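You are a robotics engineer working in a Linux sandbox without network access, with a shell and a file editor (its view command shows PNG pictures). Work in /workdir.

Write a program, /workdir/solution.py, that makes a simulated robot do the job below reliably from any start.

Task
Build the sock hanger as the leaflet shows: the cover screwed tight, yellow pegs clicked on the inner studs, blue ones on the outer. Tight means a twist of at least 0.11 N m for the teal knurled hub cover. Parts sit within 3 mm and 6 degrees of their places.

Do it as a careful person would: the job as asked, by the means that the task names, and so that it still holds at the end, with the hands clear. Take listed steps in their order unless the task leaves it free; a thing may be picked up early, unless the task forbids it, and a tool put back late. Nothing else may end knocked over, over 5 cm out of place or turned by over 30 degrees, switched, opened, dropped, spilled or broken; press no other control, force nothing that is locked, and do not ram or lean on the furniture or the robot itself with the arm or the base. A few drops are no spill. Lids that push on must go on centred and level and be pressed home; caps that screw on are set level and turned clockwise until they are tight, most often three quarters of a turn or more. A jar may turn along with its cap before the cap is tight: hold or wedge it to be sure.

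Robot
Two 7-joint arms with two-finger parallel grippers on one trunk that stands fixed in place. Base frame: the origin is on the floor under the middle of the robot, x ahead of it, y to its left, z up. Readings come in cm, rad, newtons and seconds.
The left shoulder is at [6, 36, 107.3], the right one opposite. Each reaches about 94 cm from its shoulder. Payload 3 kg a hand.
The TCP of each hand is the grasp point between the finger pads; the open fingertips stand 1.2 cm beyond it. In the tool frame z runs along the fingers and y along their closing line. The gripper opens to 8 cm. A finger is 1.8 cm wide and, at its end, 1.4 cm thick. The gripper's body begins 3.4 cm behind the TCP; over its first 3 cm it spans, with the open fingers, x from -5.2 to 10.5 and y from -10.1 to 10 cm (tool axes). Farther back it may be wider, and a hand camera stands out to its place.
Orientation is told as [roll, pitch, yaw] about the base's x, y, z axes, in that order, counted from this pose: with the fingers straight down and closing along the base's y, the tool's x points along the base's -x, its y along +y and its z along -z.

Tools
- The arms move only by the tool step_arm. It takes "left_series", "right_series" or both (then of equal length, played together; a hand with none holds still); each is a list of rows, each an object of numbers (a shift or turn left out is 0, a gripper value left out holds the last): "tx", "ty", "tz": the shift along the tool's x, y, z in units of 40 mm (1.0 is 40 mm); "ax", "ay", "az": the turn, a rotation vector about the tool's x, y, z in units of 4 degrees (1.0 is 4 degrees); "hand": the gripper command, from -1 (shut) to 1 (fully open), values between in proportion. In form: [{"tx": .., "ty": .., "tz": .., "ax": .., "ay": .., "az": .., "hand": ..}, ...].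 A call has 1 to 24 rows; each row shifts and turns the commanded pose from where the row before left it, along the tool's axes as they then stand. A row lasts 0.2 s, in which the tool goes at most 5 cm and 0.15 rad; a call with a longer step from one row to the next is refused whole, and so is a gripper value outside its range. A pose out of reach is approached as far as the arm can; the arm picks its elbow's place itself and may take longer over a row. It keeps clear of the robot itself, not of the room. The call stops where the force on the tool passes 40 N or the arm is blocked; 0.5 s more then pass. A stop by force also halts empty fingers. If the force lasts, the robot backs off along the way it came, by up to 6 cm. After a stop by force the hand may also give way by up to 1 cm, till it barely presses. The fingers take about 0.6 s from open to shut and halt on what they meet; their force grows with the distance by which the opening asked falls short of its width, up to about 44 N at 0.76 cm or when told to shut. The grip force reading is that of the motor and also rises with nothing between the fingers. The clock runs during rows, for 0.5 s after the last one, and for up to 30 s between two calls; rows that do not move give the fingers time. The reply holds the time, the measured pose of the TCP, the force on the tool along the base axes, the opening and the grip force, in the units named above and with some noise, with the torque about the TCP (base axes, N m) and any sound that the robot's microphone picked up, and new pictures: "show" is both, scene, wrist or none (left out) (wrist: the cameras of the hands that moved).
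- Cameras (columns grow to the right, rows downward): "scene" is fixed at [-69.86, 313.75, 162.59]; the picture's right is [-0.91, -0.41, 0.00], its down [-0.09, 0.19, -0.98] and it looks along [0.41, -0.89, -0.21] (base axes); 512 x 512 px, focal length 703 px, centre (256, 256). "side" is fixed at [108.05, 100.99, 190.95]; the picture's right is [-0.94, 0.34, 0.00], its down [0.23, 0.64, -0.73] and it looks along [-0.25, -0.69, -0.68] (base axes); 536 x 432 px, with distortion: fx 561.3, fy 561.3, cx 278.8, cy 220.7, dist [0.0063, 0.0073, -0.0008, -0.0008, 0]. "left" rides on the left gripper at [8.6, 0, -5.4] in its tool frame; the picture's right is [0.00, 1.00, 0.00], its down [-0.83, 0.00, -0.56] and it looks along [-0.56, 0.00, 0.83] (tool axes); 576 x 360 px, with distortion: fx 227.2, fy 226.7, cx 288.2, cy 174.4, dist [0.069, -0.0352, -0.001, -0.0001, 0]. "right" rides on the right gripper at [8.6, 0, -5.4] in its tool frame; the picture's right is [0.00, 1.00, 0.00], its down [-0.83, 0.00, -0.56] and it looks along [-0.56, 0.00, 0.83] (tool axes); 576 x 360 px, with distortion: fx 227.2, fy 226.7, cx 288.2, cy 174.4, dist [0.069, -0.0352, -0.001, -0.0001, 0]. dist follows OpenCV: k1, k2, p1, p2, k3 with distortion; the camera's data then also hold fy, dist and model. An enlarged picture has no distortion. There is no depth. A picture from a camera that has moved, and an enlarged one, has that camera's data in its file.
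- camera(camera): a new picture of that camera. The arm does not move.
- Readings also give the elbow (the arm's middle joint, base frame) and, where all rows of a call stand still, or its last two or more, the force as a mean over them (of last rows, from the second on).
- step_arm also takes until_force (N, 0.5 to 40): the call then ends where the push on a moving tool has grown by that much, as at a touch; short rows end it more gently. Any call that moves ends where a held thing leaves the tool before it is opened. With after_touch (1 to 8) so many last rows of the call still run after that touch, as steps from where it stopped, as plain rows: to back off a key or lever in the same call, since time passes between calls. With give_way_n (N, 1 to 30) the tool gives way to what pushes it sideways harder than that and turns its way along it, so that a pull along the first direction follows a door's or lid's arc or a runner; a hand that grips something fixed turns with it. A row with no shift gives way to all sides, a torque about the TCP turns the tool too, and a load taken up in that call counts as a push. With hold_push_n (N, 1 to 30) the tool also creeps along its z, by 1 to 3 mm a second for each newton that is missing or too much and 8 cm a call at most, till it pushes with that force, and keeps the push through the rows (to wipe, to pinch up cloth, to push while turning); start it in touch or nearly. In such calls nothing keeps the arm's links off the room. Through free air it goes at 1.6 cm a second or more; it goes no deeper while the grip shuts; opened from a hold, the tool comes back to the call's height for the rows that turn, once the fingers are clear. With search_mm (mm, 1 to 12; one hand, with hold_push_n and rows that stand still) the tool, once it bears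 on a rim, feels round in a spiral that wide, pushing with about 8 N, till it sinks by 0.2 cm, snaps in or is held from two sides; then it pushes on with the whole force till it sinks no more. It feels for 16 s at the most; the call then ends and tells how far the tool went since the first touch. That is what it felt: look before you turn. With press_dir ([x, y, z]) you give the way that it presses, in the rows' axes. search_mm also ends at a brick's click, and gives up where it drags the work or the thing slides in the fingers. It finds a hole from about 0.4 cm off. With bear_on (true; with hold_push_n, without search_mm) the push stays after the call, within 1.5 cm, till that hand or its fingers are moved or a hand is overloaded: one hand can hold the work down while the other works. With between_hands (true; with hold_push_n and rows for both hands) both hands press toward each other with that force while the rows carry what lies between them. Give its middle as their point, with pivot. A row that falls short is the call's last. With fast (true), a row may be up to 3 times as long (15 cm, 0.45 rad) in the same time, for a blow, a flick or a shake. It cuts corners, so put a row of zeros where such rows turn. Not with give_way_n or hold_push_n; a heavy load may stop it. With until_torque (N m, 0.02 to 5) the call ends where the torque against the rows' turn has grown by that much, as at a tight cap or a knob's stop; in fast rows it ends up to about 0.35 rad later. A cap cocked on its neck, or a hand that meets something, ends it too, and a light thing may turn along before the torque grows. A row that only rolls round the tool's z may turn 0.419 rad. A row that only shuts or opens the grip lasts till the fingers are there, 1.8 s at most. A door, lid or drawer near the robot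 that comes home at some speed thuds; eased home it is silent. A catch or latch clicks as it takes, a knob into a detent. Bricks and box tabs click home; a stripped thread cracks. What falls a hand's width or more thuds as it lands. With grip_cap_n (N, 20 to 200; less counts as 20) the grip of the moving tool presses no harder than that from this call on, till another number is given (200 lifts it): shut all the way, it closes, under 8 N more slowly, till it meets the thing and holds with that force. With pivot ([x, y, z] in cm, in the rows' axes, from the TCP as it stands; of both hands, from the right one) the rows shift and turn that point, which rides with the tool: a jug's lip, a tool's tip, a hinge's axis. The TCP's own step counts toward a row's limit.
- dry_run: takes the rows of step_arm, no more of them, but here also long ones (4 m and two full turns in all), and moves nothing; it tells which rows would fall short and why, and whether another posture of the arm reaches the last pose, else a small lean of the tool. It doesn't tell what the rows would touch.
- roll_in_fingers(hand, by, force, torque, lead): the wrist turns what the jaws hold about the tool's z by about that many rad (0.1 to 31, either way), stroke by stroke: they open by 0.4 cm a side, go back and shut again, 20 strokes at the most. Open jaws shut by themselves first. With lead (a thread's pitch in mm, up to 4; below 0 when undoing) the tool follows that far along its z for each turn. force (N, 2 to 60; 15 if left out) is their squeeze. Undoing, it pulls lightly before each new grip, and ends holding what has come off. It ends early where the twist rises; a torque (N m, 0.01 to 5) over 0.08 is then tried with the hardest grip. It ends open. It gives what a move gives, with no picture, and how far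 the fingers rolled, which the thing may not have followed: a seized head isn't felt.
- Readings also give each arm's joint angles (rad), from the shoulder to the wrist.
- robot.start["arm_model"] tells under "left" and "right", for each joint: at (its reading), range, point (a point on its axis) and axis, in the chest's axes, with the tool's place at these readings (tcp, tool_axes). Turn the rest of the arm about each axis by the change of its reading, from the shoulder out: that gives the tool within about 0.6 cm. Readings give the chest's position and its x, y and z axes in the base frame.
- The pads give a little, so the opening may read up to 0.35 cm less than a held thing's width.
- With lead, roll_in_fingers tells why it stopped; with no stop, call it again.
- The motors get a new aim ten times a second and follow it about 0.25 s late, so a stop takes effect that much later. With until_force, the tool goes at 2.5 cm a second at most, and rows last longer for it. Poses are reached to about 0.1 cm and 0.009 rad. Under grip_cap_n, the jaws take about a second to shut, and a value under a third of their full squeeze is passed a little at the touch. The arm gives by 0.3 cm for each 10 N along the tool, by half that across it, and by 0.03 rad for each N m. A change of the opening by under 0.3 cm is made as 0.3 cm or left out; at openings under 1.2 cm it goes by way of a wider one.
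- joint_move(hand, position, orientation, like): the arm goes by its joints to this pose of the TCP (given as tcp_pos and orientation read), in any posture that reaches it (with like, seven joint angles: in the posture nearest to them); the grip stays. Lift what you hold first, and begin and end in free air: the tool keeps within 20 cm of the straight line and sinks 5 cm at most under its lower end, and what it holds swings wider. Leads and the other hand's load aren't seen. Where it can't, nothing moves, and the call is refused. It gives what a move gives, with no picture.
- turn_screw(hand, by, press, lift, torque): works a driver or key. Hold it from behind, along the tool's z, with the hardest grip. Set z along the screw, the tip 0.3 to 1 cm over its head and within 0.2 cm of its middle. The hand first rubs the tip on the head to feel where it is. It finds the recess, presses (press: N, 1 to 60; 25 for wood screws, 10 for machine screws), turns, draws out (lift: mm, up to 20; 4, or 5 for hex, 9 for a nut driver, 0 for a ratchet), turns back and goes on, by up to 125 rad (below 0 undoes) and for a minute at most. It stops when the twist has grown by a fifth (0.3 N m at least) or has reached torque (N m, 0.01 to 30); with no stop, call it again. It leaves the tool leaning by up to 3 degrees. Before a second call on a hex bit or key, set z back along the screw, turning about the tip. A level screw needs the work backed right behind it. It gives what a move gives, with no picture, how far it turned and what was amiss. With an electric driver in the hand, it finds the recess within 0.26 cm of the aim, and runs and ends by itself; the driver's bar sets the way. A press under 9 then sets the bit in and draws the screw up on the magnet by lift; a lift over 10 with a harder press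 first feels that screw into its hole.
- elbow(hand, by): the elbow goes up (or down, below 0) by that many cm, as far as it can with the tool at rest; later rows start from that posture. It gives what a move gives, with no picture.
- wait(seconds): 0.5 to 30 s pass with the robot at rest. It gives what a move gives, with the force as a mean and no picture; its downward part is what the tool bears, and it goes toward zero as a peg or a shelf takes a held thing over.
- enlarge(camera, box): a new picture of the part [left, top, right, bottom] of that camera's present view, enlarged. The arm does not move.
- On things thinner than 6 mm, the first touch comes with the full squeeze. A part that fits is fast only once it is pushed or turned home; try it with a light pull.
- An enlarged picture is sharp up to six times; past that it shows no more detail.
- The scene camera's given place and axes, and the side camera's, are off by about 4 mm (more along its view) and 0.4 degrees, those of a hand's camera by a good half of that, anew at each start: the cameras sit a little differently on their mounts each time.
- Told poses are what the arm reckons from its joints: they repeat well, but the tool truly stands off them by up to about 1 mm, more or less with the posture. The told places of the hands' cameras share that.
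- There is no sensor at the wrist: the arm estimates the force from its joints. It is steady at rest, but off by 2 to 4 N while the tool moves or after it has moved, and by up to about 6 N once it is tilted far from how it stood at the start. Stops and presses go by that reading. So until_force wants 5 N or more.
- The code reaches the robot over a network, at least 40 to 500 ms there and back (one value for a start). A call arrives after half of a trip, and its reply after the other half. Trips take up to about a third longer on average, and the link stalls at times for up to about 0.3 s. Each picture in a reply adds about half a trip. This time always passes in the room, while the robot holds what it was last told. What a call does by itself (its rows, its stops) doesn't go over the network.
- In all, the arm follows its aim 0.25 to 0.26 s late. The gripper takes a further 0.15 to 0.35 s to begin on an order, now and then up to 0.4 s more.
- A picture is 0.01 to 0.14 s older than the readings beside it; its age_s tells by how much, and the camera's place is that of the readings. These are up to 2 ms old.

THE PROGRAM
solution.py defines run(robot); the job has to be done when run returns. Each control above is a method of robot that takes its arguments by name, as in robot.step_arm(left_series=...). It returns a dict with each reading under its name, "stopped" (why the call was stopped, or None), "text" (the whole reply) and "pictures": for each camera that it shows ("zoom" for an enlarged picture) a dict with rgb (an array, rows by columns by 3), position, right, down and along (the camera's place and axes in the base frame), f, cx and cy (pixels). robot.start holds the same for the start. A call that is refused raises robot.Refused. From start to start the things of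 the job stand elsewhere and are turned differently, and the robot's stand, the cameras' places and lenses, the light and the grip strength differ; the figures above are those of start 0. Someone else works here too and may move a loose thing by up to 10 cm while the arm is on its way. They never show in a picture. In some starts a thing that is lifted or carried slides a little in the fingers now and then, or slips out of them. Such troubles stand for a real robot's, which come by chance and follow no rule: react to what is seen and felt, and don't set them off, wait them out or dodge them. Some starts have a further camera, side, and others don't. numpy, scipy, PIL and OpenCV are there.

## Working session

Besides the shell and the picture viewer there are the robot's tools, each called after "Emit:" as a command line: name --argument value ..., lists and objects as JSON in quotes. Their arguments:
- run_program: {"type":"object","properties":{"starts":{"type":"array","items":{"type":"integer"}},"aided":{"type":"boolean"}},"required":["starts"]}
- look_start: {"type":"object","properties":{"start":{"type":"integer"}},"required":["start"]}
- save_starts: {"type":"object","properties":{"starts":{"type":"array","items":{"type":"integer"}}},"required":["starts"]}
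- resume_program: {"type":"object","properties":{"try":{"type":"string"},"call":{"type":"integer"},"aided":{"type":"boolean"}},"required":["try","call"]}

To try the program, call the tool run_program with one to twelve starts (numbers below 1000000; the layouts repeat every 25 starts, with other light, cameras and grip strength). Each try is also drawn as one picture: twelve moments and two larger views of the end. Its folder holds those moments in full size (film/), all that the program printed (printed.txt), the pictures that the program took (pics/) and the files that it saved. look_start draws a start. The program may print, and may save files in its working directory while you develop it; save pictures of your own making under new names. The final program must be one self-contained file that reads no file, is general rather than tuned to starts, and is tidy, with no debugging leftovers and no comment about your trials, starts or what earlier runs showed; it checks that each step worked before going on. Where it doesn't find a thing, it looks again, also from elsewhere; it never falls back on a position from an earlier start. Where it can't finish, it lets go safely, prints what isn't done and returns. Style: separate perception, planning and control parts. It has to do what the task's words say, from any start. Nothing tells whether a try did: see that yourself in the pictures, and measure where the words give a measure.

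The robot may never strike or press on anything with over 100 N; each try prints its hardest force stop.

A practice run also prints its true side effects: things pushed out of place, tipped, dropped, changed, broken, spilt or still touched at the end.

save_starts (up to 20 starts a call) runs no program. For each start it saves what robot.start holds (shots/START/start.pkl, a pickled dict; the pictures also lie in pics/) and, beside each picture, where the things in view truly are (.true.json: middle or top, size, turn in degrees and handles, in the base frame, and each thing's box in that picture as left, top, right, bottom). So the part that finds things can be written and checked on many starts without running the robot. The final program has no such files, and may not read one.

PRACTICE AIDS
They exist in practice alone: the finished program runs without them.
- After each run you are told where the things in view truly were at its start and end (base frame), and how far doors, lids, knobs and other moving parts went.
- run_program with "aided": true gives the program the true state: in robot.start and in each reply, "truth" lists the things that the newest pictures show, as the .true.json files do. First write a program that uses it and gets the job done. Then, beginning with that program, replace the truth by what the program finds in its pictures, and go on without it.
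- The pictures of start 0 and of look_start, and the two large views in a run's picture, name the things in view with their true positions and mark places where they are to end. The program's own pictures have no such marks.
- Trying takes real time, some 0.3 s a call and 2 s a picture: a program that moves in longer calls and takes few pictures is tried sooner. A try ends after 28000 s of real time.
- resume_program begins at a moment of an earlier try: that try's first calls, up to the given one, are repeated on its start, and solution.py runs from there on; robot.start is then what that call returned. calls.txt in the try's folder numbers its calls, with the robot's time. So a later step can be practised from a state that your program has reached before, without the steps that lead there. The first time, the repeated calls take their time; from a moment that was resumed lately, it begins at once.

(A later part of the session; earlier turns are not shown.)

Emit:
run_program --starts '[500,501,502,503,504,505,506,507,508,509,510,511]' --aided false

```text
start 500: the program ran to its end; ended at 949 s after 542 calls; force stops 0; side effects: none; picture: runs/028_start500/film.png
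truly, at the start (base frame, cm): teal hanger hub middle [77.4, 3.6, 75.3], turned -72.0 degrees; white hanger arm middle [62.2, 22.3, 75.1], turned -91.0 degrees; white hanger arm middle [66.2, 24.1, 75.1], turned -82.0 degrees; white hanger arm middle [71.2, 25.5, 75.1], turned -82.0 degrees; white hanger arm middle [75.8, 24.6, 75.1], turned -97.0 degrees; white hanger arm middle [91.2, 29.2, 75.1], turned -103.0 degrees; white hanger arm middle [84.1, 30.8, 75.1], turned -79.0 degrees; teal knurled hub cover middle [59.2, -28.6, 75.0], turned -84.0 degrees; yellow hanger peg middle [70.8, -27.6, 78.0], turned -62.0 degrees; yellow hanger peg middle [82.6, -38.3, 78.0], turned -62.0 degrees; yellow hanger peg middle [75.4, -36.5, 78.0], turned -62.0 degrees; yellow hanger peg middle [78.0, -29.5, 78.0], turned -62.0 degrees; yellow hanger peg middle [82.8, -26.9, 78.0], turned -62.0 degrees; yellow hanger peg middle [85.2, -31.3, 78.0], turned -62.0 degrees; blue hanger peg middle [73.1, -32.1, 78.0], turned -62.0 degrees; blue hanger peg middle [77.8, -40.9, 78.0], turned -62.0 degrees
truly, at the end (base frame, cm): teal hanger hub middle [64.6, -1.8, 75.3], turned 146.0 degrees; white hanger arm middle [67.7, 11.0, 75.1], turned 87.0 degrees; white hanger arm middle [75.2, 5.9, 75.1], turned 26.0 degrees; white hanger arm middle [59.7, 7.0, 75.1], turned 146.0 degrees; white hanger arm middle [59.1, -2.1, 75.1], turned -153.0 degrees; white hanger arm middle [66.6, -7.1, 75.1], turned -92.0 degrees; white hanger arm middle [74.7, -3.0, 75.1], turned -33.0 degrees; teal knurled hub cover middle [67.1, 2.0, 76.4], turned -135.0 degrees; yellow hanger peg middle [59.9, 6.9, 78.6], turned 146.0 degrees; yellow hanger peg middle [75.0, 5.8, 78.6], turned -155.0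 degrees; yellow hanger peg middle [67.8, 10.8, 78.6], turned 86.0 degrees; yellow hanger peg middle [74.5, -2.9, 78.6], turned 146.0 degrees; yellow hanger peg middle [66.7, -6.9, 78.6], turned 87.0 degrees; yellow hanger peg middle [59.2, -2.0, 78.6], turned -153.0 degrees; blue hanger peg middle [68.1, 16.6, 78.6], turned 87.0 degrees; blue hanger peg middle [80.3, 8.3, 78.6], turned -153.0 degrees
Looking the table over again: the blue part is not in the jaws.
The sock hanger is built.

start 501: the program ran to its end; ended at 1013 s after 589 calls; force stops 0; side effects: none; picture: runs/028_start501/film.png
truly, at the start (base frame, cm): teal hanger hub middle [73.0, 1.2, 75.3], turned -71.0 degrees; white hanger arm middle [58.4, 32.1, 75.1], turned -90.0 degrees; white hanger arm middle [66.9, 30.6, 75.1], turned -86.0 degrees; white hanger arm middle [70.9, 32.2, 75.1], turned -89.0 degrees; white hanger arm middle [74.7, 26.9, 75.1], turned -92.0 degrees; white hanger arm middle [79.7, 31.7, 75.1], turned -97.0 degrees; white hanger arm middle [88.4, 17.4, 75.1], turned -76.0 degrees; teal knurled hub cover middle [60.8, -23.4, 75.0], turned -73.0 degrees; yellow hanger peg middle [74.5, -11.9, 78.0], turned -90.0 degrees; yellow hanger peg middle [79.9, -27.0, 78.0], turned -90.0 degrees; yellow hanger peg middle [74.4, -21.9, 78.0], turned -90.0 degrees; yellow hanger peg middle [79.9, -17.0, 78.0], turned -90.0 degrees; yellow hanger peg middle [85.4, -17.0, 78.0], turned -90.0 degrees; yellow hanger peg middle [85.4, -22.0, 78.0], turned -90.0 degrees; blue hanger peg middle [74.4, -16.9, 78.0], turned -90.0 degrees; blue hanger peg middle [74.4, -26.9, 78.0], turned -90.0 degrees
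truly, at the end (base frame, cm): teal hanger hub middle [69.2, 3.9, 75.3], turned -150.0 degrees; white hanger arm middle [74.7, 3.5, 75.1], turned -29.0 degrees; white hanger arm middle [59.1, 12.5, 75.1], turned 150.0 degrees; white hanger arm middle [66.9, -1.0, 75.1], turned -90.0 degrees; white hanger arm middle [59.1, 3.4, 75.1], turned -150.0 degrees; white hanger arm middle [66.9, 17.0, 75.1], turned 90.0 degrees; white hanger arm middle [74.7, 12.4, 75.1], turned 31.0 degrees; teal knurled hub cover middle [66.9, 7.9, 76.4], turned -2.0 degrees; yellow hanger peg middle [59.3, 3.5, 78.6], turned -151.0 degrees; yellow hanger peg middle [66.9, 16.8, 78.6], turned -90.0 degrees; yellow hanger peg middle [66.9, -0.8, 78.6], turned -90.0 degrees; yellow hanger peg middle [59.3, 12.4, 78.6], turned 150.0 degrees; yellow hanger peg middle [74.5, 12.3, 78.6], turned -150.0 degrees; yellow hanger peg middle [74.6, 3.6, 78.6], turned -29.0 degrees; blue hanger peg middle [66.9, -6.7, 78.6], turned -87.0 degrees; blue hanger peg middle [54.2, 15.3, 78.6], turned -28.0 degrees
The sock hanger is built.

start 502: the program ran to its end; ended at 1178 s after 586 calls; force stops 0; side effects: none; picture: runs/028_start502/film.png
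truly, at the start (base frame, cm): teal hanger hub middle [70.1, -2.1, 75.3], turned -113.0 degrees; white hanger arm middle [62.1, 31.4, 75.1], turned -89.0 degrees; white hanger arm middle [60.4, 15.6, 75.1], turned -86.0 degrees; white hanger arm middle [71.8, 24.0, 75.1], turned -87.0 degrees; white hanger arm middle [76.5, 27.8, 75.1], turned -84.0 degrees; white hanger arm middle [91.3, 22.4, 75.1], turned -75.0 degrees; white hanger arm middle [80.9, 21.8, 75.1], turned -86.0 degrees; teal knurled hub cover middle [61.8, -22.5, 75.0], turned -67.0 degrees; yellow hanger peg middle [73.6, -24.4, 78.0], turned -90.0 degrees; yellow hanger peg middle [79.0, -39.4, 78.0], turned -90.0 degrees; yellow hanger peg middle [73.6, -34.4, 78.0], turned -90.0 degrees; yellow hanger peg middle [79.1, -29.4, 78.0], turned -90.0 degrees; yellow hanger peg middle [84.6, -29.5, 78.0], turned -90.0 degrees; yellow hanger peg middle [84.6, -34.5, 78.0], turned -90.0 degrees; blue hanger peg middle [73.6, -29.4, 78.0], turned -90.0 degrees; blue hanger peg middle [73.5, -39.4, 78.0], turned -90.0 degrees
truly, at the end (base frame, cm): teal hanger hub middle [69.3, 6.2, 75.3], turned -27.0 degrees; white hanger arm middle [66.7, 11.0, 75.1], turned 93.0 degrees; white hanger arm middle [59.6, -2.9, 75.1], turned -147.0 degrees; white hanger arm middle [75.1, -2.1, 75.1], turned -27.0 degrees; white hanger arm middle [74.7, 7.0, 75.1], turned 33.0 degrees; white hanger arm middle [59.1, 6.1, 75.1], turned 153.0 degrees; white hanger arm middle [67.6, -7.0, 75.1], turned -87.0 degrees; teal knurled hub cover middle [67.2, 2.1, 76.4], turned 141.0 degrees; yellow hanger peg middle [75.0, -2.0, 78.6], turned -27.0 degrees; yellow hanger peg middle [74.5, 6.9, 78.6], turned 33.0 degrees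; yellow hanger peg middle [67.6, -6.8, 78.6], turned 95.0 degrees; yellow hanger peg middle [59.8, -2.8, 78.6], turned 34.0 degrees; yellow hanger peg middle [66.7, 10.8, 78.6], turned 93.0 degrees; yellow hanger peg middle [59.3, 6.0, 78.6], turned -26.0 degrees; blue hanger peg middle [54.9, -5.9, 78.6], turned 35.0 degrees; blue hanger peg middle [79.3, 10.1, 78.6], turned 34.0 degrees
Looking the table over again: the arm part is not where it was.
The sock hanger is built.

start 503: the program ran to its end; ended at 978 s after 586 calls; force stops 0; side effects: none; picture: runs/028_start503/film.png
truly, at the start (base frame, cm): teal hanger hub middle [68.4, -0.1, 75.3], turned -88.0 degrees; white hanger arm middle [59.3, 22.8, 75.1], turned -68.0 degrees; white hanger arm middle [66.8, 26.3, 75.1], turned -95.0 degrees; white hanger arm middle [71.6, 29.3, 75.1], turned -93.0 degrees; white hanger arm middle [75.0, 31.0, 75.1], turned -90.0 degrees; white hanger arm middle [93.0, 25.2, 75.1], turned -68.0 degrees; white hanger arm middle [85.6, 26.6, 75.1], turned -75.0 degrees; teal knurled hub cover middle [59.8, -22.3, 75.0], turned -105.0 degrees; yellow hanger peg middle [77.0, -13.4, 78.0], turned -110.0 degrees; yellow hanger peg middle [76.9, -29.3, 78.0], turned -110.0 degrees; yellow hanger peg middle [73.5, -22.7, 78.0], turned -110.0 degrees; yellow hanger peg middle [80.4, -20.0, 78.0], turned -110.0 degrees; yellow hanger peg middle [85.6, -21.9, 78.0], turned -110.0 degrees; yellow hanger peg middle [83.8, -26.6, 78.0], turned -110.0 degrees; blue hanger peg middle [75.2, -18.1, 78.0], turned -110.0 degrees; blue hanger peg middle [71.8, -27.4, 78.0], turned -110.0 degrees
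truly, at the end (base frame, cm): teal hanger hub middle [71.1, 11.3, 75.3], turned -26.0 degrees; white hanger arm middle [77.2, 3.2, 75.1], turned -25.0 degrees; white hanger arm middle [69.9, -1.9, 75.1], turned -85.0 degrees; white hanger arm middle [68.4, 16.1, 75.1], turned 95.0 degrees; white hanger arm middle [76.5, 12.2, 75.1], turned 34.0 degrees; white hanger arm middle [60.9, 10.9, 75.1], turned 156.0 degrees; white hanger arm middle [61.6, 2.1, 75.1], turned -146.0 degrees; teal knurled hub cover middle [69.1, 7.1, 76.4], turned 90.0 degrees; yellow hanger peg middle [77.0, 3.3, 78.6], turned -25.0 degrees; yellow hanger peg middle [61.8, 2.2, 78.6], turned 35.0 degrees; yellow hanger peg middle [76.3, 12.1, 78.6], turned 35.0 degrees; yellow hanger peg middle [69.8, -1.7, 78.6], turned -85.0 degrees; yellow hanger peg middle [61.1, 10.8, 78.6], turned -25.0 degrees; yellow hanger peg middle [68.4, 15.9, 78.6], turned 95.0 degrees; blue hanger peg middle [81.1, 15.3, 78.6], turned 38.0 degrees; blue hanger peg middle [82.2, 0.8, 78.6], turned 157.0 degrees
The sock hanger is built.

start 504: the program ran to its end; ended at 1346 s after 792 calls; force stops 0; side effects: none; picture: runs/028_start504/film.png
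truly, at the start (base frame, cm): teal hanger hub middle [75.3, -6.0, 75.3], turned -80.0 degrees; white hanger arm middle [55.3, 26.0, 75.1], turned -84.0 degrees; white hanger arm middle [64.9, 29.7, 75.1], turned -94.0 degrees; white hanger arm middle [70.8, 21.6, 75.1], turned -88.0 degrees; white hanger arm middle [76.3, 25.6, 75.1], turned -95.0 degrees; white hanger arm middle [81.3, 32.1, 75.1], turned -87.0 degrees; white hanger arm middle [87.2, 21.2, 75.1], turned -98.0 degrees; teal knurled hub cover middle [63.2, -20.9, 75.0], turned -80.0 degrees; yellow hanger peg middle [77.8, -19.7, 78.0], turned -99.0 degrees; yellow hanger peg middle [80.9, -35.4, 78.0], turned -99.0 degrees; yellow hanger peg middle [76.3, -29.6, 78.0], turned -99.0 degrees; yellow hanger peg middle [82.5, -25.5, 78.0], turned -99.0 degrees; yellow hanger peg middle [87.9, -26.4, 78.0], turned -99.0 degrees; yellow hanger peg middle [87.2, -31.3, 78.0], turned -99.0 degrees; blue hanger peg middle [77.1, -24.7, 78.0], turned -99.0 degrees; blue hanger peg middle [75.5, -34.5, 78.0], turned -99.0 degrees
truly, at the end (base frame, cm): teal hanger hub middle [71.5, 0.1, 75.3], turned -116.0 degrees; white hanger arm middle [72.5, -5.3, 75.1], turned -54.0 degrees; white hanger arm middle [76.3, 3.0, 75.1], turned 7.0 degrees; white hanger arm middle [63.5, -6.1, 75.1], turned -114.0 degrees; white hanger arm middle [58.3, 1.2, 75.1], turned -173.0 degrees; white hanger arm middle [62.1, 9.4, 75.1], turned 127.0 degrees; white hanger arm middle [71.0, 10.3, 75.1], turned 68.0 degrees; teal knurled hub cover middle [67.3, 2.1, 76.4], turned 27.0 degrees; yellow hanger peg middle [63.6, -6.0, 78.6], turned -114.0 degrees; yellow hanger peg middle [62.2, 9.3, 78.6], turned -52.0 degrees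; yellow hanger peg middle [72.4, -5.1, 78.6], turned -53.0 degrees; yellow hanger peg middle [58.5, 1.2, 78.6], turned -173.0 degrees; yellow hanger peg middle [70.9, 10.1, 78.6], turned -111.0 degrees; yellow hanger peg middle [90.6, -32.3, 75.1], turned 22.0 degrees; blue hanger peg middle [77.0, -24.7, 78.0], turned -99.0 degrees; blue hanger peg middle [75.5, -34.5, 78.0], turned -99.0 degrees
Looking the table over again: the arm part is not in the jaws.
Looking the table over again: the yellow part is not in the jaws.
Looking the table over again: a part cannot be taken where it lies.
Looking the table over again: a part cannot be taken where it lies.
Looking the table over again: a part cannot be taken where it lies.
Looking the table over again: a part cannot be taken where it lies.
Looking the table over again: a part cannot be taken where it lies.
Looking the table over again: a part cannot be taken where it lies.
Looking the table over again: a part cannot be taken where it lies.
Looking the table over again: a part cannot be taken where it lies.
Looking the table over again: a part cannot be taken where it lies.
Looking the table over again: a part cannot be taken where it lies.
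Looking the table over again: a part cannot be taken where it lies.
Looking the table over again: a part cannot be taken where it lies.
Looking the table over again: a part cannot be taken where it lies.
Looking the table over again: a part cannot be taken where it lies.
Looking the table over again: a part cannot be taken where it lies.
Not done: yellow pegs (1 not fitted), blue pegs (6 not fitted), the last check.

start 505: the program ran to its end; ended at 978 s after 601 calls; force stops 0; side effects: none; picture: runs/028_start505/film.png
truly, at the start (base frame, cm): teal hanger hub middle [79.1, -0.5, 75.3], turned -82.0 degrees; white hanger arm middle [57.6, 32.6, 75.1], turned -86.0 degrees; white hanger arm middle [64.0, 24.4, 75.1], turned -83.0 degrees; white hanger arm middle [71.6, 22.8, 75.1], turned -94.0 degrees; white hanger arm middle [76.5, 29.7, 75.1], turned -93.0 degrees; white hanger arm middle [90.4, 23.5, 75.1], turned -92.0 degrees; white hanger arm middle [83.0, 30.3, 75.1], turned -89.0 degrees; teal knurled hub cover middle [60.5, -30.1, 75.0], turned -82.0 degrees; yellow hanger peg middle [70.7, -19.7, 78.0], turned -51.0 degrees; yellow hanger peg middle [84.4, -28.0, 78.0], turned -51.0 degrees; yellow hanger peg middle [77.0, -27.5, 78.0], turned -51.0 degrees; yellow hanger peg middle [78.1, -20.2, 78.0], turned -51.0 degrees; yellow hanger peg middle [82.4, -16.7, 78.0], turned -51.0 degrees; yellow hanger peg middle [85.6, -20.6, 78.0], turned -51.0 degrees; blue hanger peg middle [73.9, -23.6, 78.0], turned -51.0 degrees; blue hanger peg middle [80.1, -31.4, 78.0], turned -51.0 degrees
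truly, at the end (base frame, cm): teal hanger hub middle [72.5, 4.7, 75.3], turned -92.0 degrees; white hanger arm middle [75.9, 9.1, 75.1], turned 29.0 degrees; white hanger arm middle [60.0, 0.5, 75.1], turned -151.0 degrees; white hanger arm middle [67.7, -4.2, 75.1], turned -91.0 degrees; white hanger arm middle [75.6, 0.2, 75.1], turned -31.0 degrees; white hanger arm middle [68.2, 13.8, 75.1], turned 88.0 degrees; white hanger arm middle [60.3, 9.7, 75.1], turned 148.0 degrees; teal knurled hub cover middle [67.9, 4.9, 76.4], turned 50.0 degrees; yellow hanger peg middle [75.4, 0.3, 78.6], turned -31.0 degrees; yellow hanger peg middle [67.7, -4.0, 78.6], turned -92.0 degrees; yellow hanger peg middle [60.2, 0.6, 78.6], turned 29.0 degrees; yellow hanger peg middle [60.4, 9.5, 78.6], turned -32.0 degrees; yellow hanger peg middle [75.7, 9.0, 78.6], turned 29.0 degrees; yellow hanger peg middle [68.2, 13.6, 78.6], turned -92.0 degrees; blue hanger peg middle [55.6, 12.6, 78.6], turned 150.0 degrees; blue hanger peg middle [67.5, -9.8, 78.6], turned 88.0 degrees
The sock hanger is built.

start 506: the program ran to its end; ended at 906 s after 556 calls; force stops 0; side effects: none; picture: runs/028_start506/film.png
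truly, at the start (base frame, cm): teal hanger hub middle [76.1, -2.8, 75.3], turned -120.0 degrees; white hanger arm middle [57.3, 22.4, 75.1], turned -83.0 degrees; white hanger arm middle [63.6, 28.8, 75.1], turned -106.0 degrees; white hanger arm middle [69.7, 30.1, 75.1], turned -84.0 degrees; white hanger arm middle [75.5, 27.9, 75.1], turned -78.0 degrees; white hanger arm middle [80.8, 30.3, 75.1], turned -92.0 degrees; white hanger arm middle [85.5, 30.5, 75.1], turned -90.0 degrees; teal knurled hub cover middle [59.8, -23.1, 75.0], turned -58.0 degrees; yellow hanger peg middle [71.6, -26.2, 78.0], turned -82.0 degrees; yellow hanger peg middle [79.2, -40.3, 78.0], turned -82.0 degrees; yellow hanger peg middle [73.1, -36.1, 78.0], turned -82.0 degrees; yellow hanger peg middle [77.8, -30.4, 78.0], turned -82.0 degrees; yellow hanger peg middle [83.2, -29.6, 78.0], turned -82.0 degrees; yellow hanger peg middle [84.0, -34.5, 78.0], turned -82.0 degrees; blue hanger peg middle [72.4, -31.1, 78.0], turned -82.0 degrees; blue hanger peg middle [73.8, -41.0, 78.0], turned -82.0 degrees
truly, at the end (base frame, cm): teal hanger hub middle [64.4, 5.9, 75.3], turned 34.0 degrees; white hanger arm middle [74.4, 7.2, 75.1], turned 35.0 degrees; white hanger arm middle [75.1, -1.8, 75.1], turned -25.0 degrees; white hanger arm middle [58.9, 5.9, 75.1], turned 155.0 degrees; white hanger arm middle [66.3, 11.1, 75.1], turned 95.0 degrees; white hanger arm middle [67.7, -6.9, 75.1], turned -85.0 degrees; white hanger arm middle [59.6, -3.0, 75.1], turned -145.0 degrees; teal knurled hub cover middle [67.0, 2.1, 76.4], turned -150.0 degrees; yellow hanger peg middle [66.3, 10.9, 78.6], turned 95.0 degrees; yellow hanger peg middle [74.9, -1.8, 78.6], turned 155.0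 degrees; yellow hanger peg middle [74.2, 7.0, 78.6], turned 34.0 degrees; yellow hanger peg middle [67.7, -6.7, 78.6], turned 95.0 degrees; yellow hanger peg middle [59.1, 5.8, 78.6], turned 155.0 degrees; yellow hanger peg middle [59.7, -2.9, 78.6], turned 35.0 degrees; blue hanger peg middle [65.9, 16.6, 78.6], turned 98.0 degrees; blue hanger peg middle [80.1, -4.2, 78.6], turned 158.0 degrees
The sock hanger is built.

start 507: the program ran to its end; ended at 1000 s after 601 calls; force stops 0; side effects: none; picture: runs/028_start507/film.png
truly, at the start (base frame, cm): teal hanger hub middle [77.6, 4.7, 75.3], turned -82.0 degrees; white hanger arm middle [59.2, 26.2, 75.1], turned -87.0 degrees; white hanger arm middle [65.5, 20.0, 75.1], turned -107.0 degrees; white hanger arm middle [71.1, 33.4, 75.1], turned -91.0 degrees; white hanger arm middle [74.5, 33.3, 75.1], turned -89.0 degrees; white hanger arm middle [91.3, 28.1, 75.1], turned -83.0 degrees; white hanger arm middle [79.7, 24.2, 75.1], turned -74.0 degrees; teal knurled hub cover middle [59.9, -22.2, 75.0], turned -69.0 degrees; yellow hanger peg middle [72.4, -17.7, 78.0], turned -88.0 degrees; yellow hanger peg middle [78.4, -32.5, 78.0], turned -88.0 degrees; yellow hanger peg middle [72.7, -27.7, 78.0], turned -88.0 degrees; yellow hanger peg middle [78.0, -22.5, 78.0], turned -88.0 degrees; yellow hanger peg middle [83.5, -22.3, 78.0], turned -88.0 degrees; yellow hanger peg middle [83.7, -27.3, 78.0], turned -88.0 degrees; blue hanger peg middle [72.5, -22.7, 78.0], turned -88.0 degrees; blue hanger peg middle [72.9, -32.7, 78.0], turned -88.0 degrees
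truly, at the end (base frame, cm): teal hanger hub middle [64.9, 7.1, 75.3], turned 26.0 degrees; white hanger arm middle [74.4, -2.1, 75.1], turned -35.0 degrees; white hanger arm middle [74.9, 7.0, 75.1], turned 27.0 degrees; white hanger arm middle [66.3, -5.9, 75.1], turned -94.0 degrees; white hanger arm middle [59.5, 7.9, 75.1], turned 147.0 degrees; white hanger arm middle [58.9, -1.0, 75.1], turned -153.0 degrees; white hanger arm middle [67.5, 11.9, 75.1], turned 87.0 degrees; teal knurled hub cover middle [66.9, 3.0, 76.4], turned -170.0 degrees; yellow hanger peg middle [66.3, -5.8, 78.6], turned 84.0 degrees; yellow hanger peg middle [67.5, 11.7, 78.6], turned 87.0 degrees; yellow hanger peg middle [74.2, -2.0, 78.6], turned 145.0 degrees; yellow hanger peg middle [74.8, 6.9, 78.6], turned 27.0 degrees; yellow hanger peg middle [59.1, -0.9, 78.6], turned 27.0 degrees; yellow hanger peg middle [59.6, 7.8, 78.6], turned 147.0 degrees; blue hanger peg middle [79.9, 9.5, 78.6], turned 29.0 degrees; blue hanger peg middle [67.9, 17.5, 78.6], turned 90.0 degrees
Looking the table over again: the arm part is not where it was.
The sock hanger is built.

start 508: the program ran to its end; ended at 1312 s after 640 calls; force stops 0; side effects: none; picture: runs/028_start508/film.png
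truly, at the start (base frame, cm): teal hanger hub middle [72.7, 5.6, 75.3], turned -113.0 degrees; white hanger arm middle [57.2, 22.8, 75.1], turned -104.0 degrees; white hanger arm middle [63.0, 29.8, 75.1], turned -81.0 degrees; white hanger arm middle [69.8, 26.0, 75.1], turned -90.0 degrees; white hanger arm middle [74.4, 23.8, 75.1], turned -87.0 degrees; white hanger arm middle [79.5, 32.7, 75.1], turned -91.0 degrees; white hanger arm middle [84.7, 32.3, 75.1], turned -110.0 degrees; teal knurled hub cover middle [65.0, -15.0, 75.0], turned -70.0 degrees; yellow hanger peg middle [76.2, -23.7, 78.0], turned -90.0 degrees; yellow hanger peg middle [81.8, -38.7, 78.0], turned -90.0 degrees; yellow hanger peg middle [76.3, -33.7, 78.0], turned -90.0 degrees; yellow hanger peg middle [81.8, -28.7, 78.0], turned -90.0 degrees; yellow hanger peg middle [87.3, -28.7, 78.0], turned -90.0 degrees; yellow hanger peg middle [87.3, -33.7, 78.0], turned -90.0 degrees; blue hanger peg middle [76.3, -28.7, 78.0], turned -90.0 degrees; blue hanger peg middle [76.3, -38.7, 78.0], turned -90.0 degrees
truly, at the end (base frame, cm): teal hanger hub middle [71.0, 10.1, 75.3], turned -26.0 degrees; white hanger arm middle [76.5, 11.0, 75.1], turned 34.0 degrees; white hanger arm middle [68.3, 14.9, 75.1], turned 95.0 degrees; white hanger arm middle [69.6, -3.0, 75.1], turned -85.0 degrees; white hanger arm middle [77.1, 2.1, 75.1], turned -25.0 degrees; white hanger arm middle [61.6, 0.8, 75.1], turned -145.0 degrees; white hanger arm middle [61.0, 9.9, 75.1], turned 154.0 degrees; teal knurled hub cover middle [69.0, 5.9, 76.4], turned 107.0 degrees; yellow hanger peg middle [76.9, 2.1, 78.6], turned -25.0 degrees; yellow hanger peg middle [76.3, 10.9, 78.6], turned 34.0 degrees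; yellow hanger peg middle [61.7, 0.9, 78.6], turned 35.0 degrees; yellow hanger peg middle [69.6, -2.8, 78.6], turned -85.0 degrees; yellow hanger peg middle [61.1, 9.8, 78.6], turned -27.0 degrees; yellow hanger peg middle [68.3, 14.7, 78.6], turned 95.0 degrees; blue hanger peg middle [70.1, -8.6, 78.6], turned 97.0 degrees; blue hanger peg middle [82.2, -0.3, 78.6], turned 157.0 degrees
Looking the table over again: the blue part is not in the jaws.
Looking the table over again: the blue part is not where it was.
The sock hanger is built.

start 509: the program ran to its end; ended at 894 s after 516 calls; force stops 0; side effects: none; picture: runs/028_start509/film.png
truly, at the start (base frame, cm): teal hanger hub middle [80.7, 5.2, 75.3], turned -111.0 degrees; white hanger arm middle [59.2, 16.8, 75.1], turned -72.0 degrees; white hanger arm middle [62.4, 32.4, 75.1], turned -81.0 degrees; white hanger arm middle [70.1, 31.0, 75.1], turned -98.0 degrees; white hanger arm middle [76.4, 28.4, 75.1], turned -87.0 degrees; white hanger arm middle [91.2, 27.0, 75.1], turned -77.0 degrees; white hanger arm middle [84.1, 28.9, 75.1], turned -87.0 degrees; teal knurled hub cover middle [60.2, -24.3, 75.0], turned -114.0 degrees; yellow hanger peg middle [72.3, -18.7, 78.0], turned -76.0 degrees; yellow hanger peg middle [81.3, -31.9, 78.0], turned -76.0 degrees; yellow hanger peg middle [74.8, -28.4, 78.0], turned -76.0 degrees; yellow hanger peg middle [78.9, -22.2, 78.0], turned -76.0 degrees; yellow hanger peg middle [84.2, -20.9, 78.0], turned -76.0 degrees; yellow hanger peg middle [85.4, -25.7, 78.0], turned -76.0 degrees; blue hanger peg middle [73.5, -23.6, 78.0], turned -76.0 degrees; blue hanger peg middle [76.0, -33.3, 78.0], turned -76.0 degrees
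truly, at the end (base frame, cm): teal hanger hub middle [71.6, 1.8, 75.3], turned -94.0 degrees; white hanger arm middle [66.5, -6.9, 75.1], turned -92.0 degrees; white hanger arm middle [75.1, 6.2, 75.1], turned 27.0 degrees; white hanger arm middle [74.5, -2.8, 75.1], turned -33.0 degrees; white hanger arm middle [58.9, -1.9, 75.1], turned -153.0 degrees; white hanger arm middle [67.8, 11.1, 75.1], turned 85.0 degrees; white hanger arm middle [59.5, 7.0, 75.1], turned 147.0 degrees; teal knurled hub cover middle [67.0, 2.1, 76.4], turned 23.0 degrees; yellow hanger peg middle [59.6, 6.9, 78.6], turned -33.0 degrees; yellow hanger peg middle [59.1, -1.8, 78.6], turned 27.0 degrees; yellow hanger peg middle [66.5, -6.6, 78.6], turned -92.0 degrees; yellow hanger peg middle [74.3, -2.7, 78.6], turned -32.0 degrees; yellow hanger peg middle [74.9, 6.1, 78.6], turned 26.0 degrees; yellow hanger peg middle [67.7, 10.9, 78.6], turned -94.0 degrees; blue hanger peg middle [66.2, -12.4, 78.6], turned -92.0 degrees; blue hanger peg middle [68.2, 16.6, 78.6], turned -93.0 degrees
Looking the table over again: the arm part is not where it was.
The sock hanger is built.

start 510: the program ran to its end; ended at 1164 s after 637 calls; force stops 0; side effects: none; picture: runs/028_start510/film.png
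truly, at the start (base frame, cm): teal hanger hub middle [77.0, 2.8, 75.3], turned -69.0 degrees; white hanger arm middle [58.6, 31.9, 75.1], turned -123.0 degrees; white hanger arm middle [66.4, 28.0, 75.1], turned -83.0 degrees; white hanger arm middle [71.5, 24.1, 75.1], turned -95.0 degrees; white hanger arm middle [76.4, 30.3, 75.1], turned -92.0 degrees; white hanger arm middle [81.8, 31.4, 75.1], turned -92.0 degrees; white hanger arm middle [90.4, 19.9, 75.1], turned -88.0 degrees; teal knurled hub cover middle [68.1, -15.3, 75.0], turned -96.0 degrees; yellow hanger peg middle [73.6, -26.3, 78.0], turned -97.0 degrees; yellow hanger peg middle [77.3, -41.8, 78.0], turned -97.0 degrees; yellow hanger peg middle [72.5, -36.2, 78.0], turned -97.0 degrees; yellow hanger peg middle [78.5, -31.9, 78.0], turned -97.0 degrees; yellow hanger peg middle [84.0, -32.5, 78.0], turned -97.0 degrees; yellow hanger peg middle [83.4, -37.5, 78.0], turned -97.0 degrees; blue hanger peg middle [73.0, -31.2, 78.0], turned -97.0 degrees; blue hanger peg middle [71.9, -41.2, 78.0], turned -97.0 degrees
truly, at the end (base frame, cm): teal hanger hub middle [66.4, 2.2, 75.3], turned 146.0 degrees; white hanger arm middle [77.1, 10.1, 75.1], turned 27.0 degrees; white hanger arm middle [69.5, 15.1, 75.1], turned 87.0 degrees; white hanger arm middle [61.6, 11.1, 75.1], turned 146.0 degrees; white hanger arm middle [61.0, 2.1, 75.1], turned -153.0 degrees; white hanger arm middle [68.4, -2.9, 75.1], turned -93.0 degrees; white hanger arm middle [76.5, 1.1, 75.1], turned -34.0 degrees; teal knurled hub cover middle [69.0, 6.1, 76.4], turned -98.0 degrees; yellow hanger peg middle [61.7, 11.0, 78.6], turned 145.0 degrees; yellow hanger peg middle [76.9, 10.0, 78.6], turned -153.0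 degrees; yellow hanger peg middle [69.5, 14.9, 78.6], turned 87.0 degrees; yellow hanger peg middle [61.1, 2.2, 78.6], turned -153.0 degrees; yellow hanger peg middle [76.3, 1.2, 78.6], turned 146.0 degrees; yellow hanger peg middle [68.4, -2.7, 78.6], turned 86.0 degrees; blue hanger peg middle [68.1, -8.4, 78.6], turned 88.0 degrees; blue hanger peg middle [82.1, 12.7, 78.6], turned 26.0 degrees
Looking the table over again: the arm part is not in the jaws.
Looking the table over again: the yellow part is not in the jaws.
Looking the table over again: the yellow part is not where it was.
The sock hanger is built.

start 511: the program ran to its end; ended at 1181 s after 641 calls; force stops 0; side effects: none; picture: runs/028_start511/film.png
truly, at the start (base frame, cm): teal hanger hub middle [76.7, 3.3, 75.3], turned -98.0 degrees; white hanger arm middle [58.0, 27.3, 75.1], turned -83.0 degrees; white hanger arm middle [62.0, 20.0, 75.1], turned -92.0 degrees; white hanger arm middle [68.7, 23.4, 75.1], turned -116.0 degrees; white hanger arm middle [75.2, 29.2, 75.1], turned -85.0 degrees; white hanger arm middle [90.0, 30.1, 75.1], turned -98.0 degrees; white hanger arm middle [82.4, 26.5, 75.1], turned -71.0 degrees; teal knurled hub cover middle [62.1, -30.6, 75.0], turned -95.0 degrees; yellow hanger peg middle [72.2, -22.4, 78.0], turned -59.0 degrees; yellow hanger peg middle [84.7, -32.4, 78.0], turned -59.0 degrees; yellow hanger peg middle [77.4, -31.0, 78.0], turned -59.0 degrees; yellow hanger peg middle [79.5, -23.9, 78.0], turned -59.0 degrees; yellow hanger peg middle [84.2, -21.0, 78.0], turned -59.0 degrees; yellow hanger peg middle [86.8, -25.3, 78.0], turned -59.0 degrees; blue hanger peg middle [74.8, -26.7, 78.0], turned -59.0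 degrees; blue hanger peg middle [80.0, -35.3, 78.0], turned -59.0 degrees
truly, at the end (base frame, cm): teal hanger hub middle [69.9, 12.1, 75.3], turned -25.0 degrees; white hanger arm middle [76.1, 4.2, 75.1], turned -25.0 degrees; white hanger arm middle [75.3, 13.2, 75.1], turned 36.0 degrees; white hanger arm middle [68.7, -1.0, 75.1], turned -84.0 degrees; white hanger arm middle [67.2, 16.9, 75.1], turned 95.0 degrees; white hanger arm middle [60.6, 2.8, 75.1], turned -144.0 degrees; white hanger arm middle [59.8, 11.9, 75.1], turned 155.0 degrees; teal knurled hub cover middle [67.9, 8.0, 76.4], turned 102.0 degrees; yellow hanger peg middle [75.1, 13.0, 78.6], turned 36.0 degrees; yellow hanger peg middle [75.9, 4.2, 78.6], turned -25.0 degrees; yellow hanger peg middle [68.7, -0.8, 78.6], turned 96.0 degrees; yellow hanger peg middle [60.7, 2.9, 78.6], turned 35.0 degrees; yellow hanger peg middle [59.9, 11.8, 78.6], turned -26.0 degrees; yellow hanger peg middle [67.2, 16.7, 78.6], turned -85.0 degrees; blue hanger peg middle [79.8, 16.4, 78.6], turned 38.0 degrees; blue hanger peg middle [81.2, 1.7, 78.6], turned 156.0 degrees
Looking the table over again: the yellow part is not in the jaws.
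Looking the table over again: the blue part has shifted in the jaws.
The sock hanger is built.
```

View /workdir/runs/028_start504/film.png

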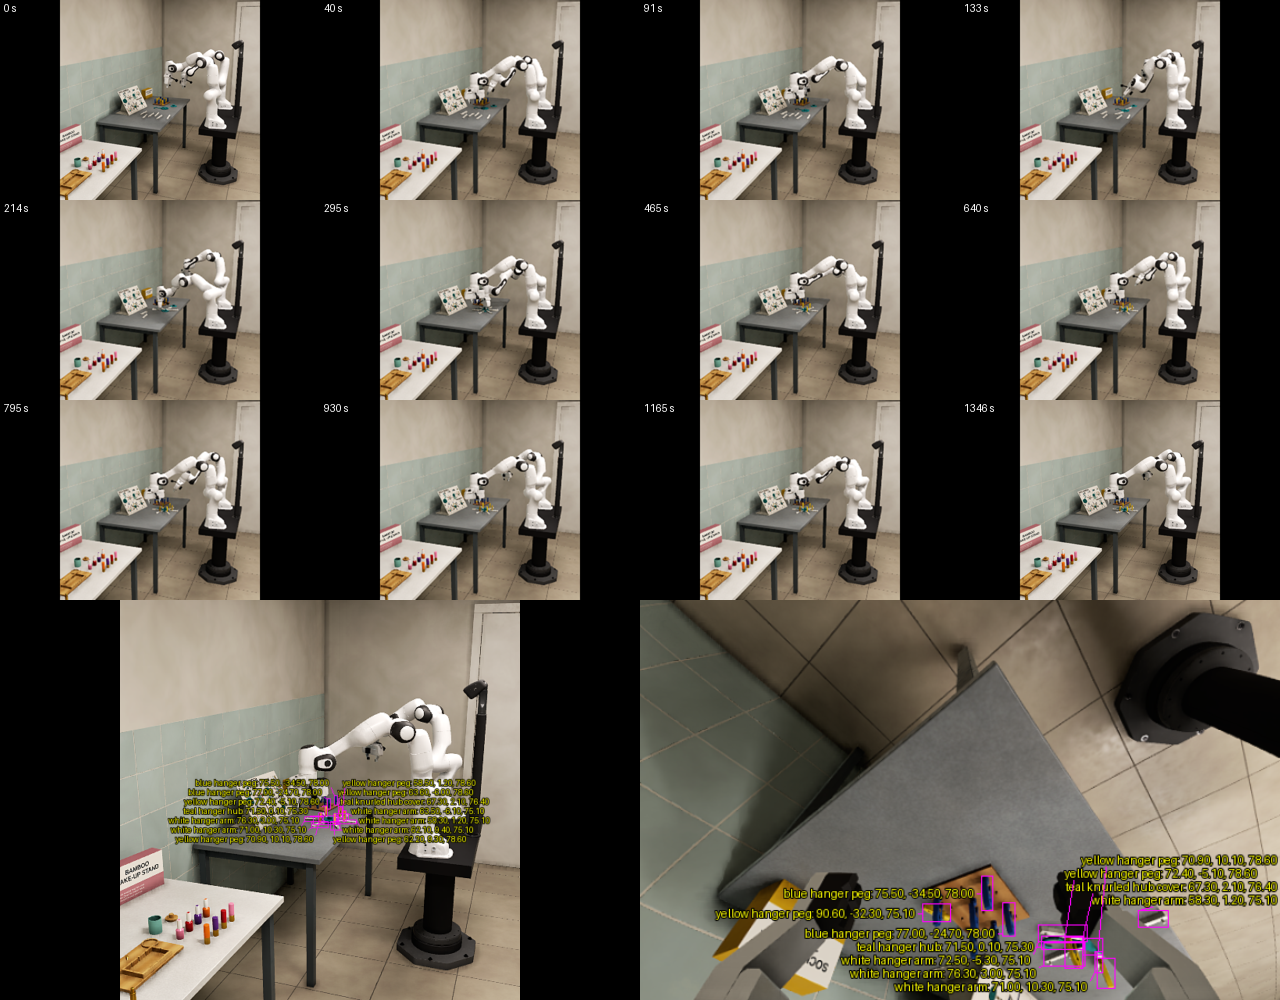

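```bash
cd /workdir; ls runs/028_start504 runs/028_start504/film; ls runs/028_start504/pics | wc -l; ls runs/028_start504/pics | tail -30; head -c 1500 runs/028_start504/calls.txt; echo; tail -5 runs/028_start504/calls.txt | cut -c1-300; df -h /workdir | tail -1
```

```text
runs/028_start504:
calls.txt
film
film.png
pics
printed.txt
solution.py

runs/028_start504/film:
00_0s.png
01_40s.png
02_91s.png
03_133s.png
04_214s.png
05_295s.png
06_465s.png
07_640s.png
08_795s.png
09_930s.png
10_1165s.png
11_1346s.png
598
820_right.json
820_right.png
824_left.json
824_left.png
826_left.json
826_left.png
828_left.json
828_left.png
830_left.json
830_left.png
832_left.json
832_left.png
835_right.json
835_right.png
837_right.json
837_right.png
839_right.json
839_right.png
841_right.json
841_right.png
843_right.json
843_right.png
845_right.json
845_right.png
848_left.json
848_left.png
850_left.json
850_left.png
852_left.json
852_left.png
1 2.2 s step_arm
2 7.4 s step_arm
3 7.5 s camera
4 8.9 s step_arm
5 9.0 s camera
6 13.1 s step_arm
7 17.2 s step_arm
8 17.3 s camera
9 18.7 s step_arm
10 18.8 s camera
11 27.3 s step_arm
12 28.7 s step_arm
13 28.8 s enlarge
14 31.9 s step_arm
15 32.0 s enlarge
16 35.2 s step_arm
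17 35.3 s enlarge
18 38.2 s step_arm
19 38.3 s enlarge
20 40.4 s step_arm
21 44.6 s step_arm
22 48.6 s step_arm
23 48.7 s enlarge
24 51.9 s step_arm
25 51.9 s enlarge
26 55.1 s step_arm
27 55.2 s enlarge
28 58.2 s step_arm
29 58.2 s enlarge
30 60.5 s step_arm
31 62.4 s step_arm
32 62.5 s camera
33 63.9 s step_arm
34 64.0 s camera
35 68.1 s step_arm
36 72.1 s step_arm
37 72.2 s camera
38 73.7 s step_arm
39 73.8 s camera
40 79.3 s step_arm
41 79.4 s enlarge
42 82.9 s step_arm
43 84.1 s step_arm
44 86.1 s step_arm
45 87.2 s step_arm
46 88.4 s step_arm
47 89.6 s step_arm
48 89.7 s enlarge
49 91.5 s step_arm
50 95.8 s step_arm
51 98.6 s step_arm
52 98.7 s enlarge
53 101.9 s step_arm
54 103.1 s step_arm
55 106.5 s step_arm
56 106.6 s enlarge
57 106.7 s enlarge
58 108.1 s step_arm
59 109.1 s step_arm
60 110.1 s step_arm
61 111.2 s step_arm
62 112.1 s step_arm
63 113.1 s step_arm
64 114.3 s step_arm
65 115.5 s step_arm
66 116.4 s step_arm
67 116.5 s enlarge
68 119.1 s step_arm
69 119.2 s enlarge
70 122.2 s step_arm
71 123.4 s step_arm
72 125.8 s step_arm
73 127.0 s step_arm
74 128.0 s step_arm
75 129.4 s step_arm
76 131.6 s step_arm
77 131.7 s camera
78 133.2 s step_arm
79 133.3 s camera
80 137.3 s step_arm
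8
788 1332.6 s step_arm
789 1332.7 s camera
790 1334.5 s step_arm
791 1334.6 s camera
792 1345.8 s step_arm
/dev/vda        252G  6.6G   75G   9% /
```

```bash
cd /workdir; ls runs/028_start504/pics | grep png | awk -F_ '{printf "%s_%s ",$1,$2}' | sed 's/.png//g' | fold -w 200 | tail -14; cat dev/mont.py
```

```text
oom 067_zoom 072_zoom 073_zoom 084_zoom 087_zoom 096_left 099_left 103_right 105_right 109_zoom 111_zoom 114_zoom 116_zoom 121_zoom 122_zoom 130_zoom 132_zoom 137_zoom 138_zoom 146_zoom 149_zoom 153_z
oom 154_zoom 161_zoom 163_zoom 168_zoom 169_zoom 177_zoom 179_zoom 187_zoom 189_zoom 194_zoom 195_zoom 201_zoom 206_zoom 210_zoom 211_zoom 224_zoom 236_zoom 248_zoom 260_zoom 262_zoom 275_zoom 277_zoo
m 282_zoom 283_zoom 293_zoom 295_zoom 299_zoom 300_zoom 308_zoom 310_zoom 314_zoom 315_zoom 321_zoom 324_zoom 328_zoom 329_zoom 337_zoom 339_zoom 349_right 351_right 354_left 356_left 360_zoom 362_zoo
m 364_zoom 366_zoom 371_zoom 372_zoom 382_zoom 385_right 387_right 390_left 393_left 395_left 397_left 400_right 402_right 404_right 406_right 408_right 412_left 414_left 416_left 418_left 420_left 42
3_right 425_right 427_right 430_right 432_right 435_left 437_left 439_left 441_left 443_left 445_left 449_right 451_right 454_right 456_right 458_right 461_left 463_left 465_left 467_left 469_left 473
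_right 475_right 477_right 479_right 481_right 483_right 486_left 488_left 490_left 492_left 494_left 498_right 500_right 502_right 504_right 506_right 510_left 512_left 514_left 516_left 518_left 520
_left 523_right 525_right 528_right 530_right 532_right 535_left 537_left 539_left 541_left 543_left 546_right 548_right 551_right 553_right 555_right 557_right 560_left 562_left 564_left 566_left 568
_left 571_right 573_right 575_right 578_right 580_right 583_left 585_left 587_left 589_left 591_left 593_left 596_right 598_right 600_right 602_right 604_right 608_left 610_left 612_left 614_left 616_
left 619_right 621_right 623_right 625_right 627_right 629_right 632_left 634_left 636_left 639_left 641_left 644_right 646_right 648_right 650_right 652_right 655_left 657_left 659_left 661_left 663_
left 665_left 668_right 670_right 672_right 675_right 677_right 680_left 682_left 684_left 686_left 688_left 691_right 693_right 695_right 697_right 699_right 701_right 704_left 706_left 708_left 711_
left 713_left 716_right 718_right 720_right 722_right 724_right 727_left 729_left 731_left 733_left 735_left 737_left 740_right 742_right 744_right 747_right 749_right 752_left 754_left 756_left 758_l
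eft 760_left 763_right 765_right 767_right 769_right 771_right 773_right 776_left 778_left 780_left 782_left 785_left 788_right 790_right 792_right 794_right 796_right 799_left 801_left 803_left 805_l
eft 807_left 809_left 812_right 814_right 816_right 818_right 820_right 824_left 826_left 828_left 830_left 832_left 835_right 837_right 839_right 841_right 843_right 845_right 848_left 850_left 852_l
eft import sys, cv2, numpy as np
# mont.py out cols scale [r] files...
out=sys.argv[1]; cols=int(sys.argv[2]); sc=float(sys.argv[3]); fs=sys.argv[4:]
rot = fs[0]=='r'
if rot: fs=fs[1:]
ims=[cv2.imread(f) for f in fs]
if rot: ims=[i[::-1,::-1].copy() for i in ims]
ims=[cv2.resize(i,None,fx=sc,fy=sc,interpolation=cv2.INTER_CUBIC if sc>1 else cv2.INTER_AREA) for i in ims]
H=max(i.shape[0] for i in ims); W=max(i.shape[1] for i in ims)
rows=(len(ims)+cols-1)//cols
M=np.zeros((rows*H,cols*W,3),np.uint8)
for k,i in enumerate(ims):
    y=(k//cols)*H; x=(k%cols)*W
    M[y:y+i.shape[0],x:x+i.shape[1]]=i
    cv2.putText(M,fs[k].split('/')[-1][:-4],(x+3,y+14),0,0.45,(0,0,255),1)
cv2.imwrite(out,M)
```

```bash
cd /workdir; P=runs/028_start504/pics; python dev/mont.py m0.png 3 0.9 $P/339_zoom.png $P/349_right.png $P/351_right.png $P/360_zoom.png $P/362_zoom.png $P/364_zoom.png $P/366_zoom.png $P/382_zoom.png $P/400_right.png
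```

```text
(no output)
```

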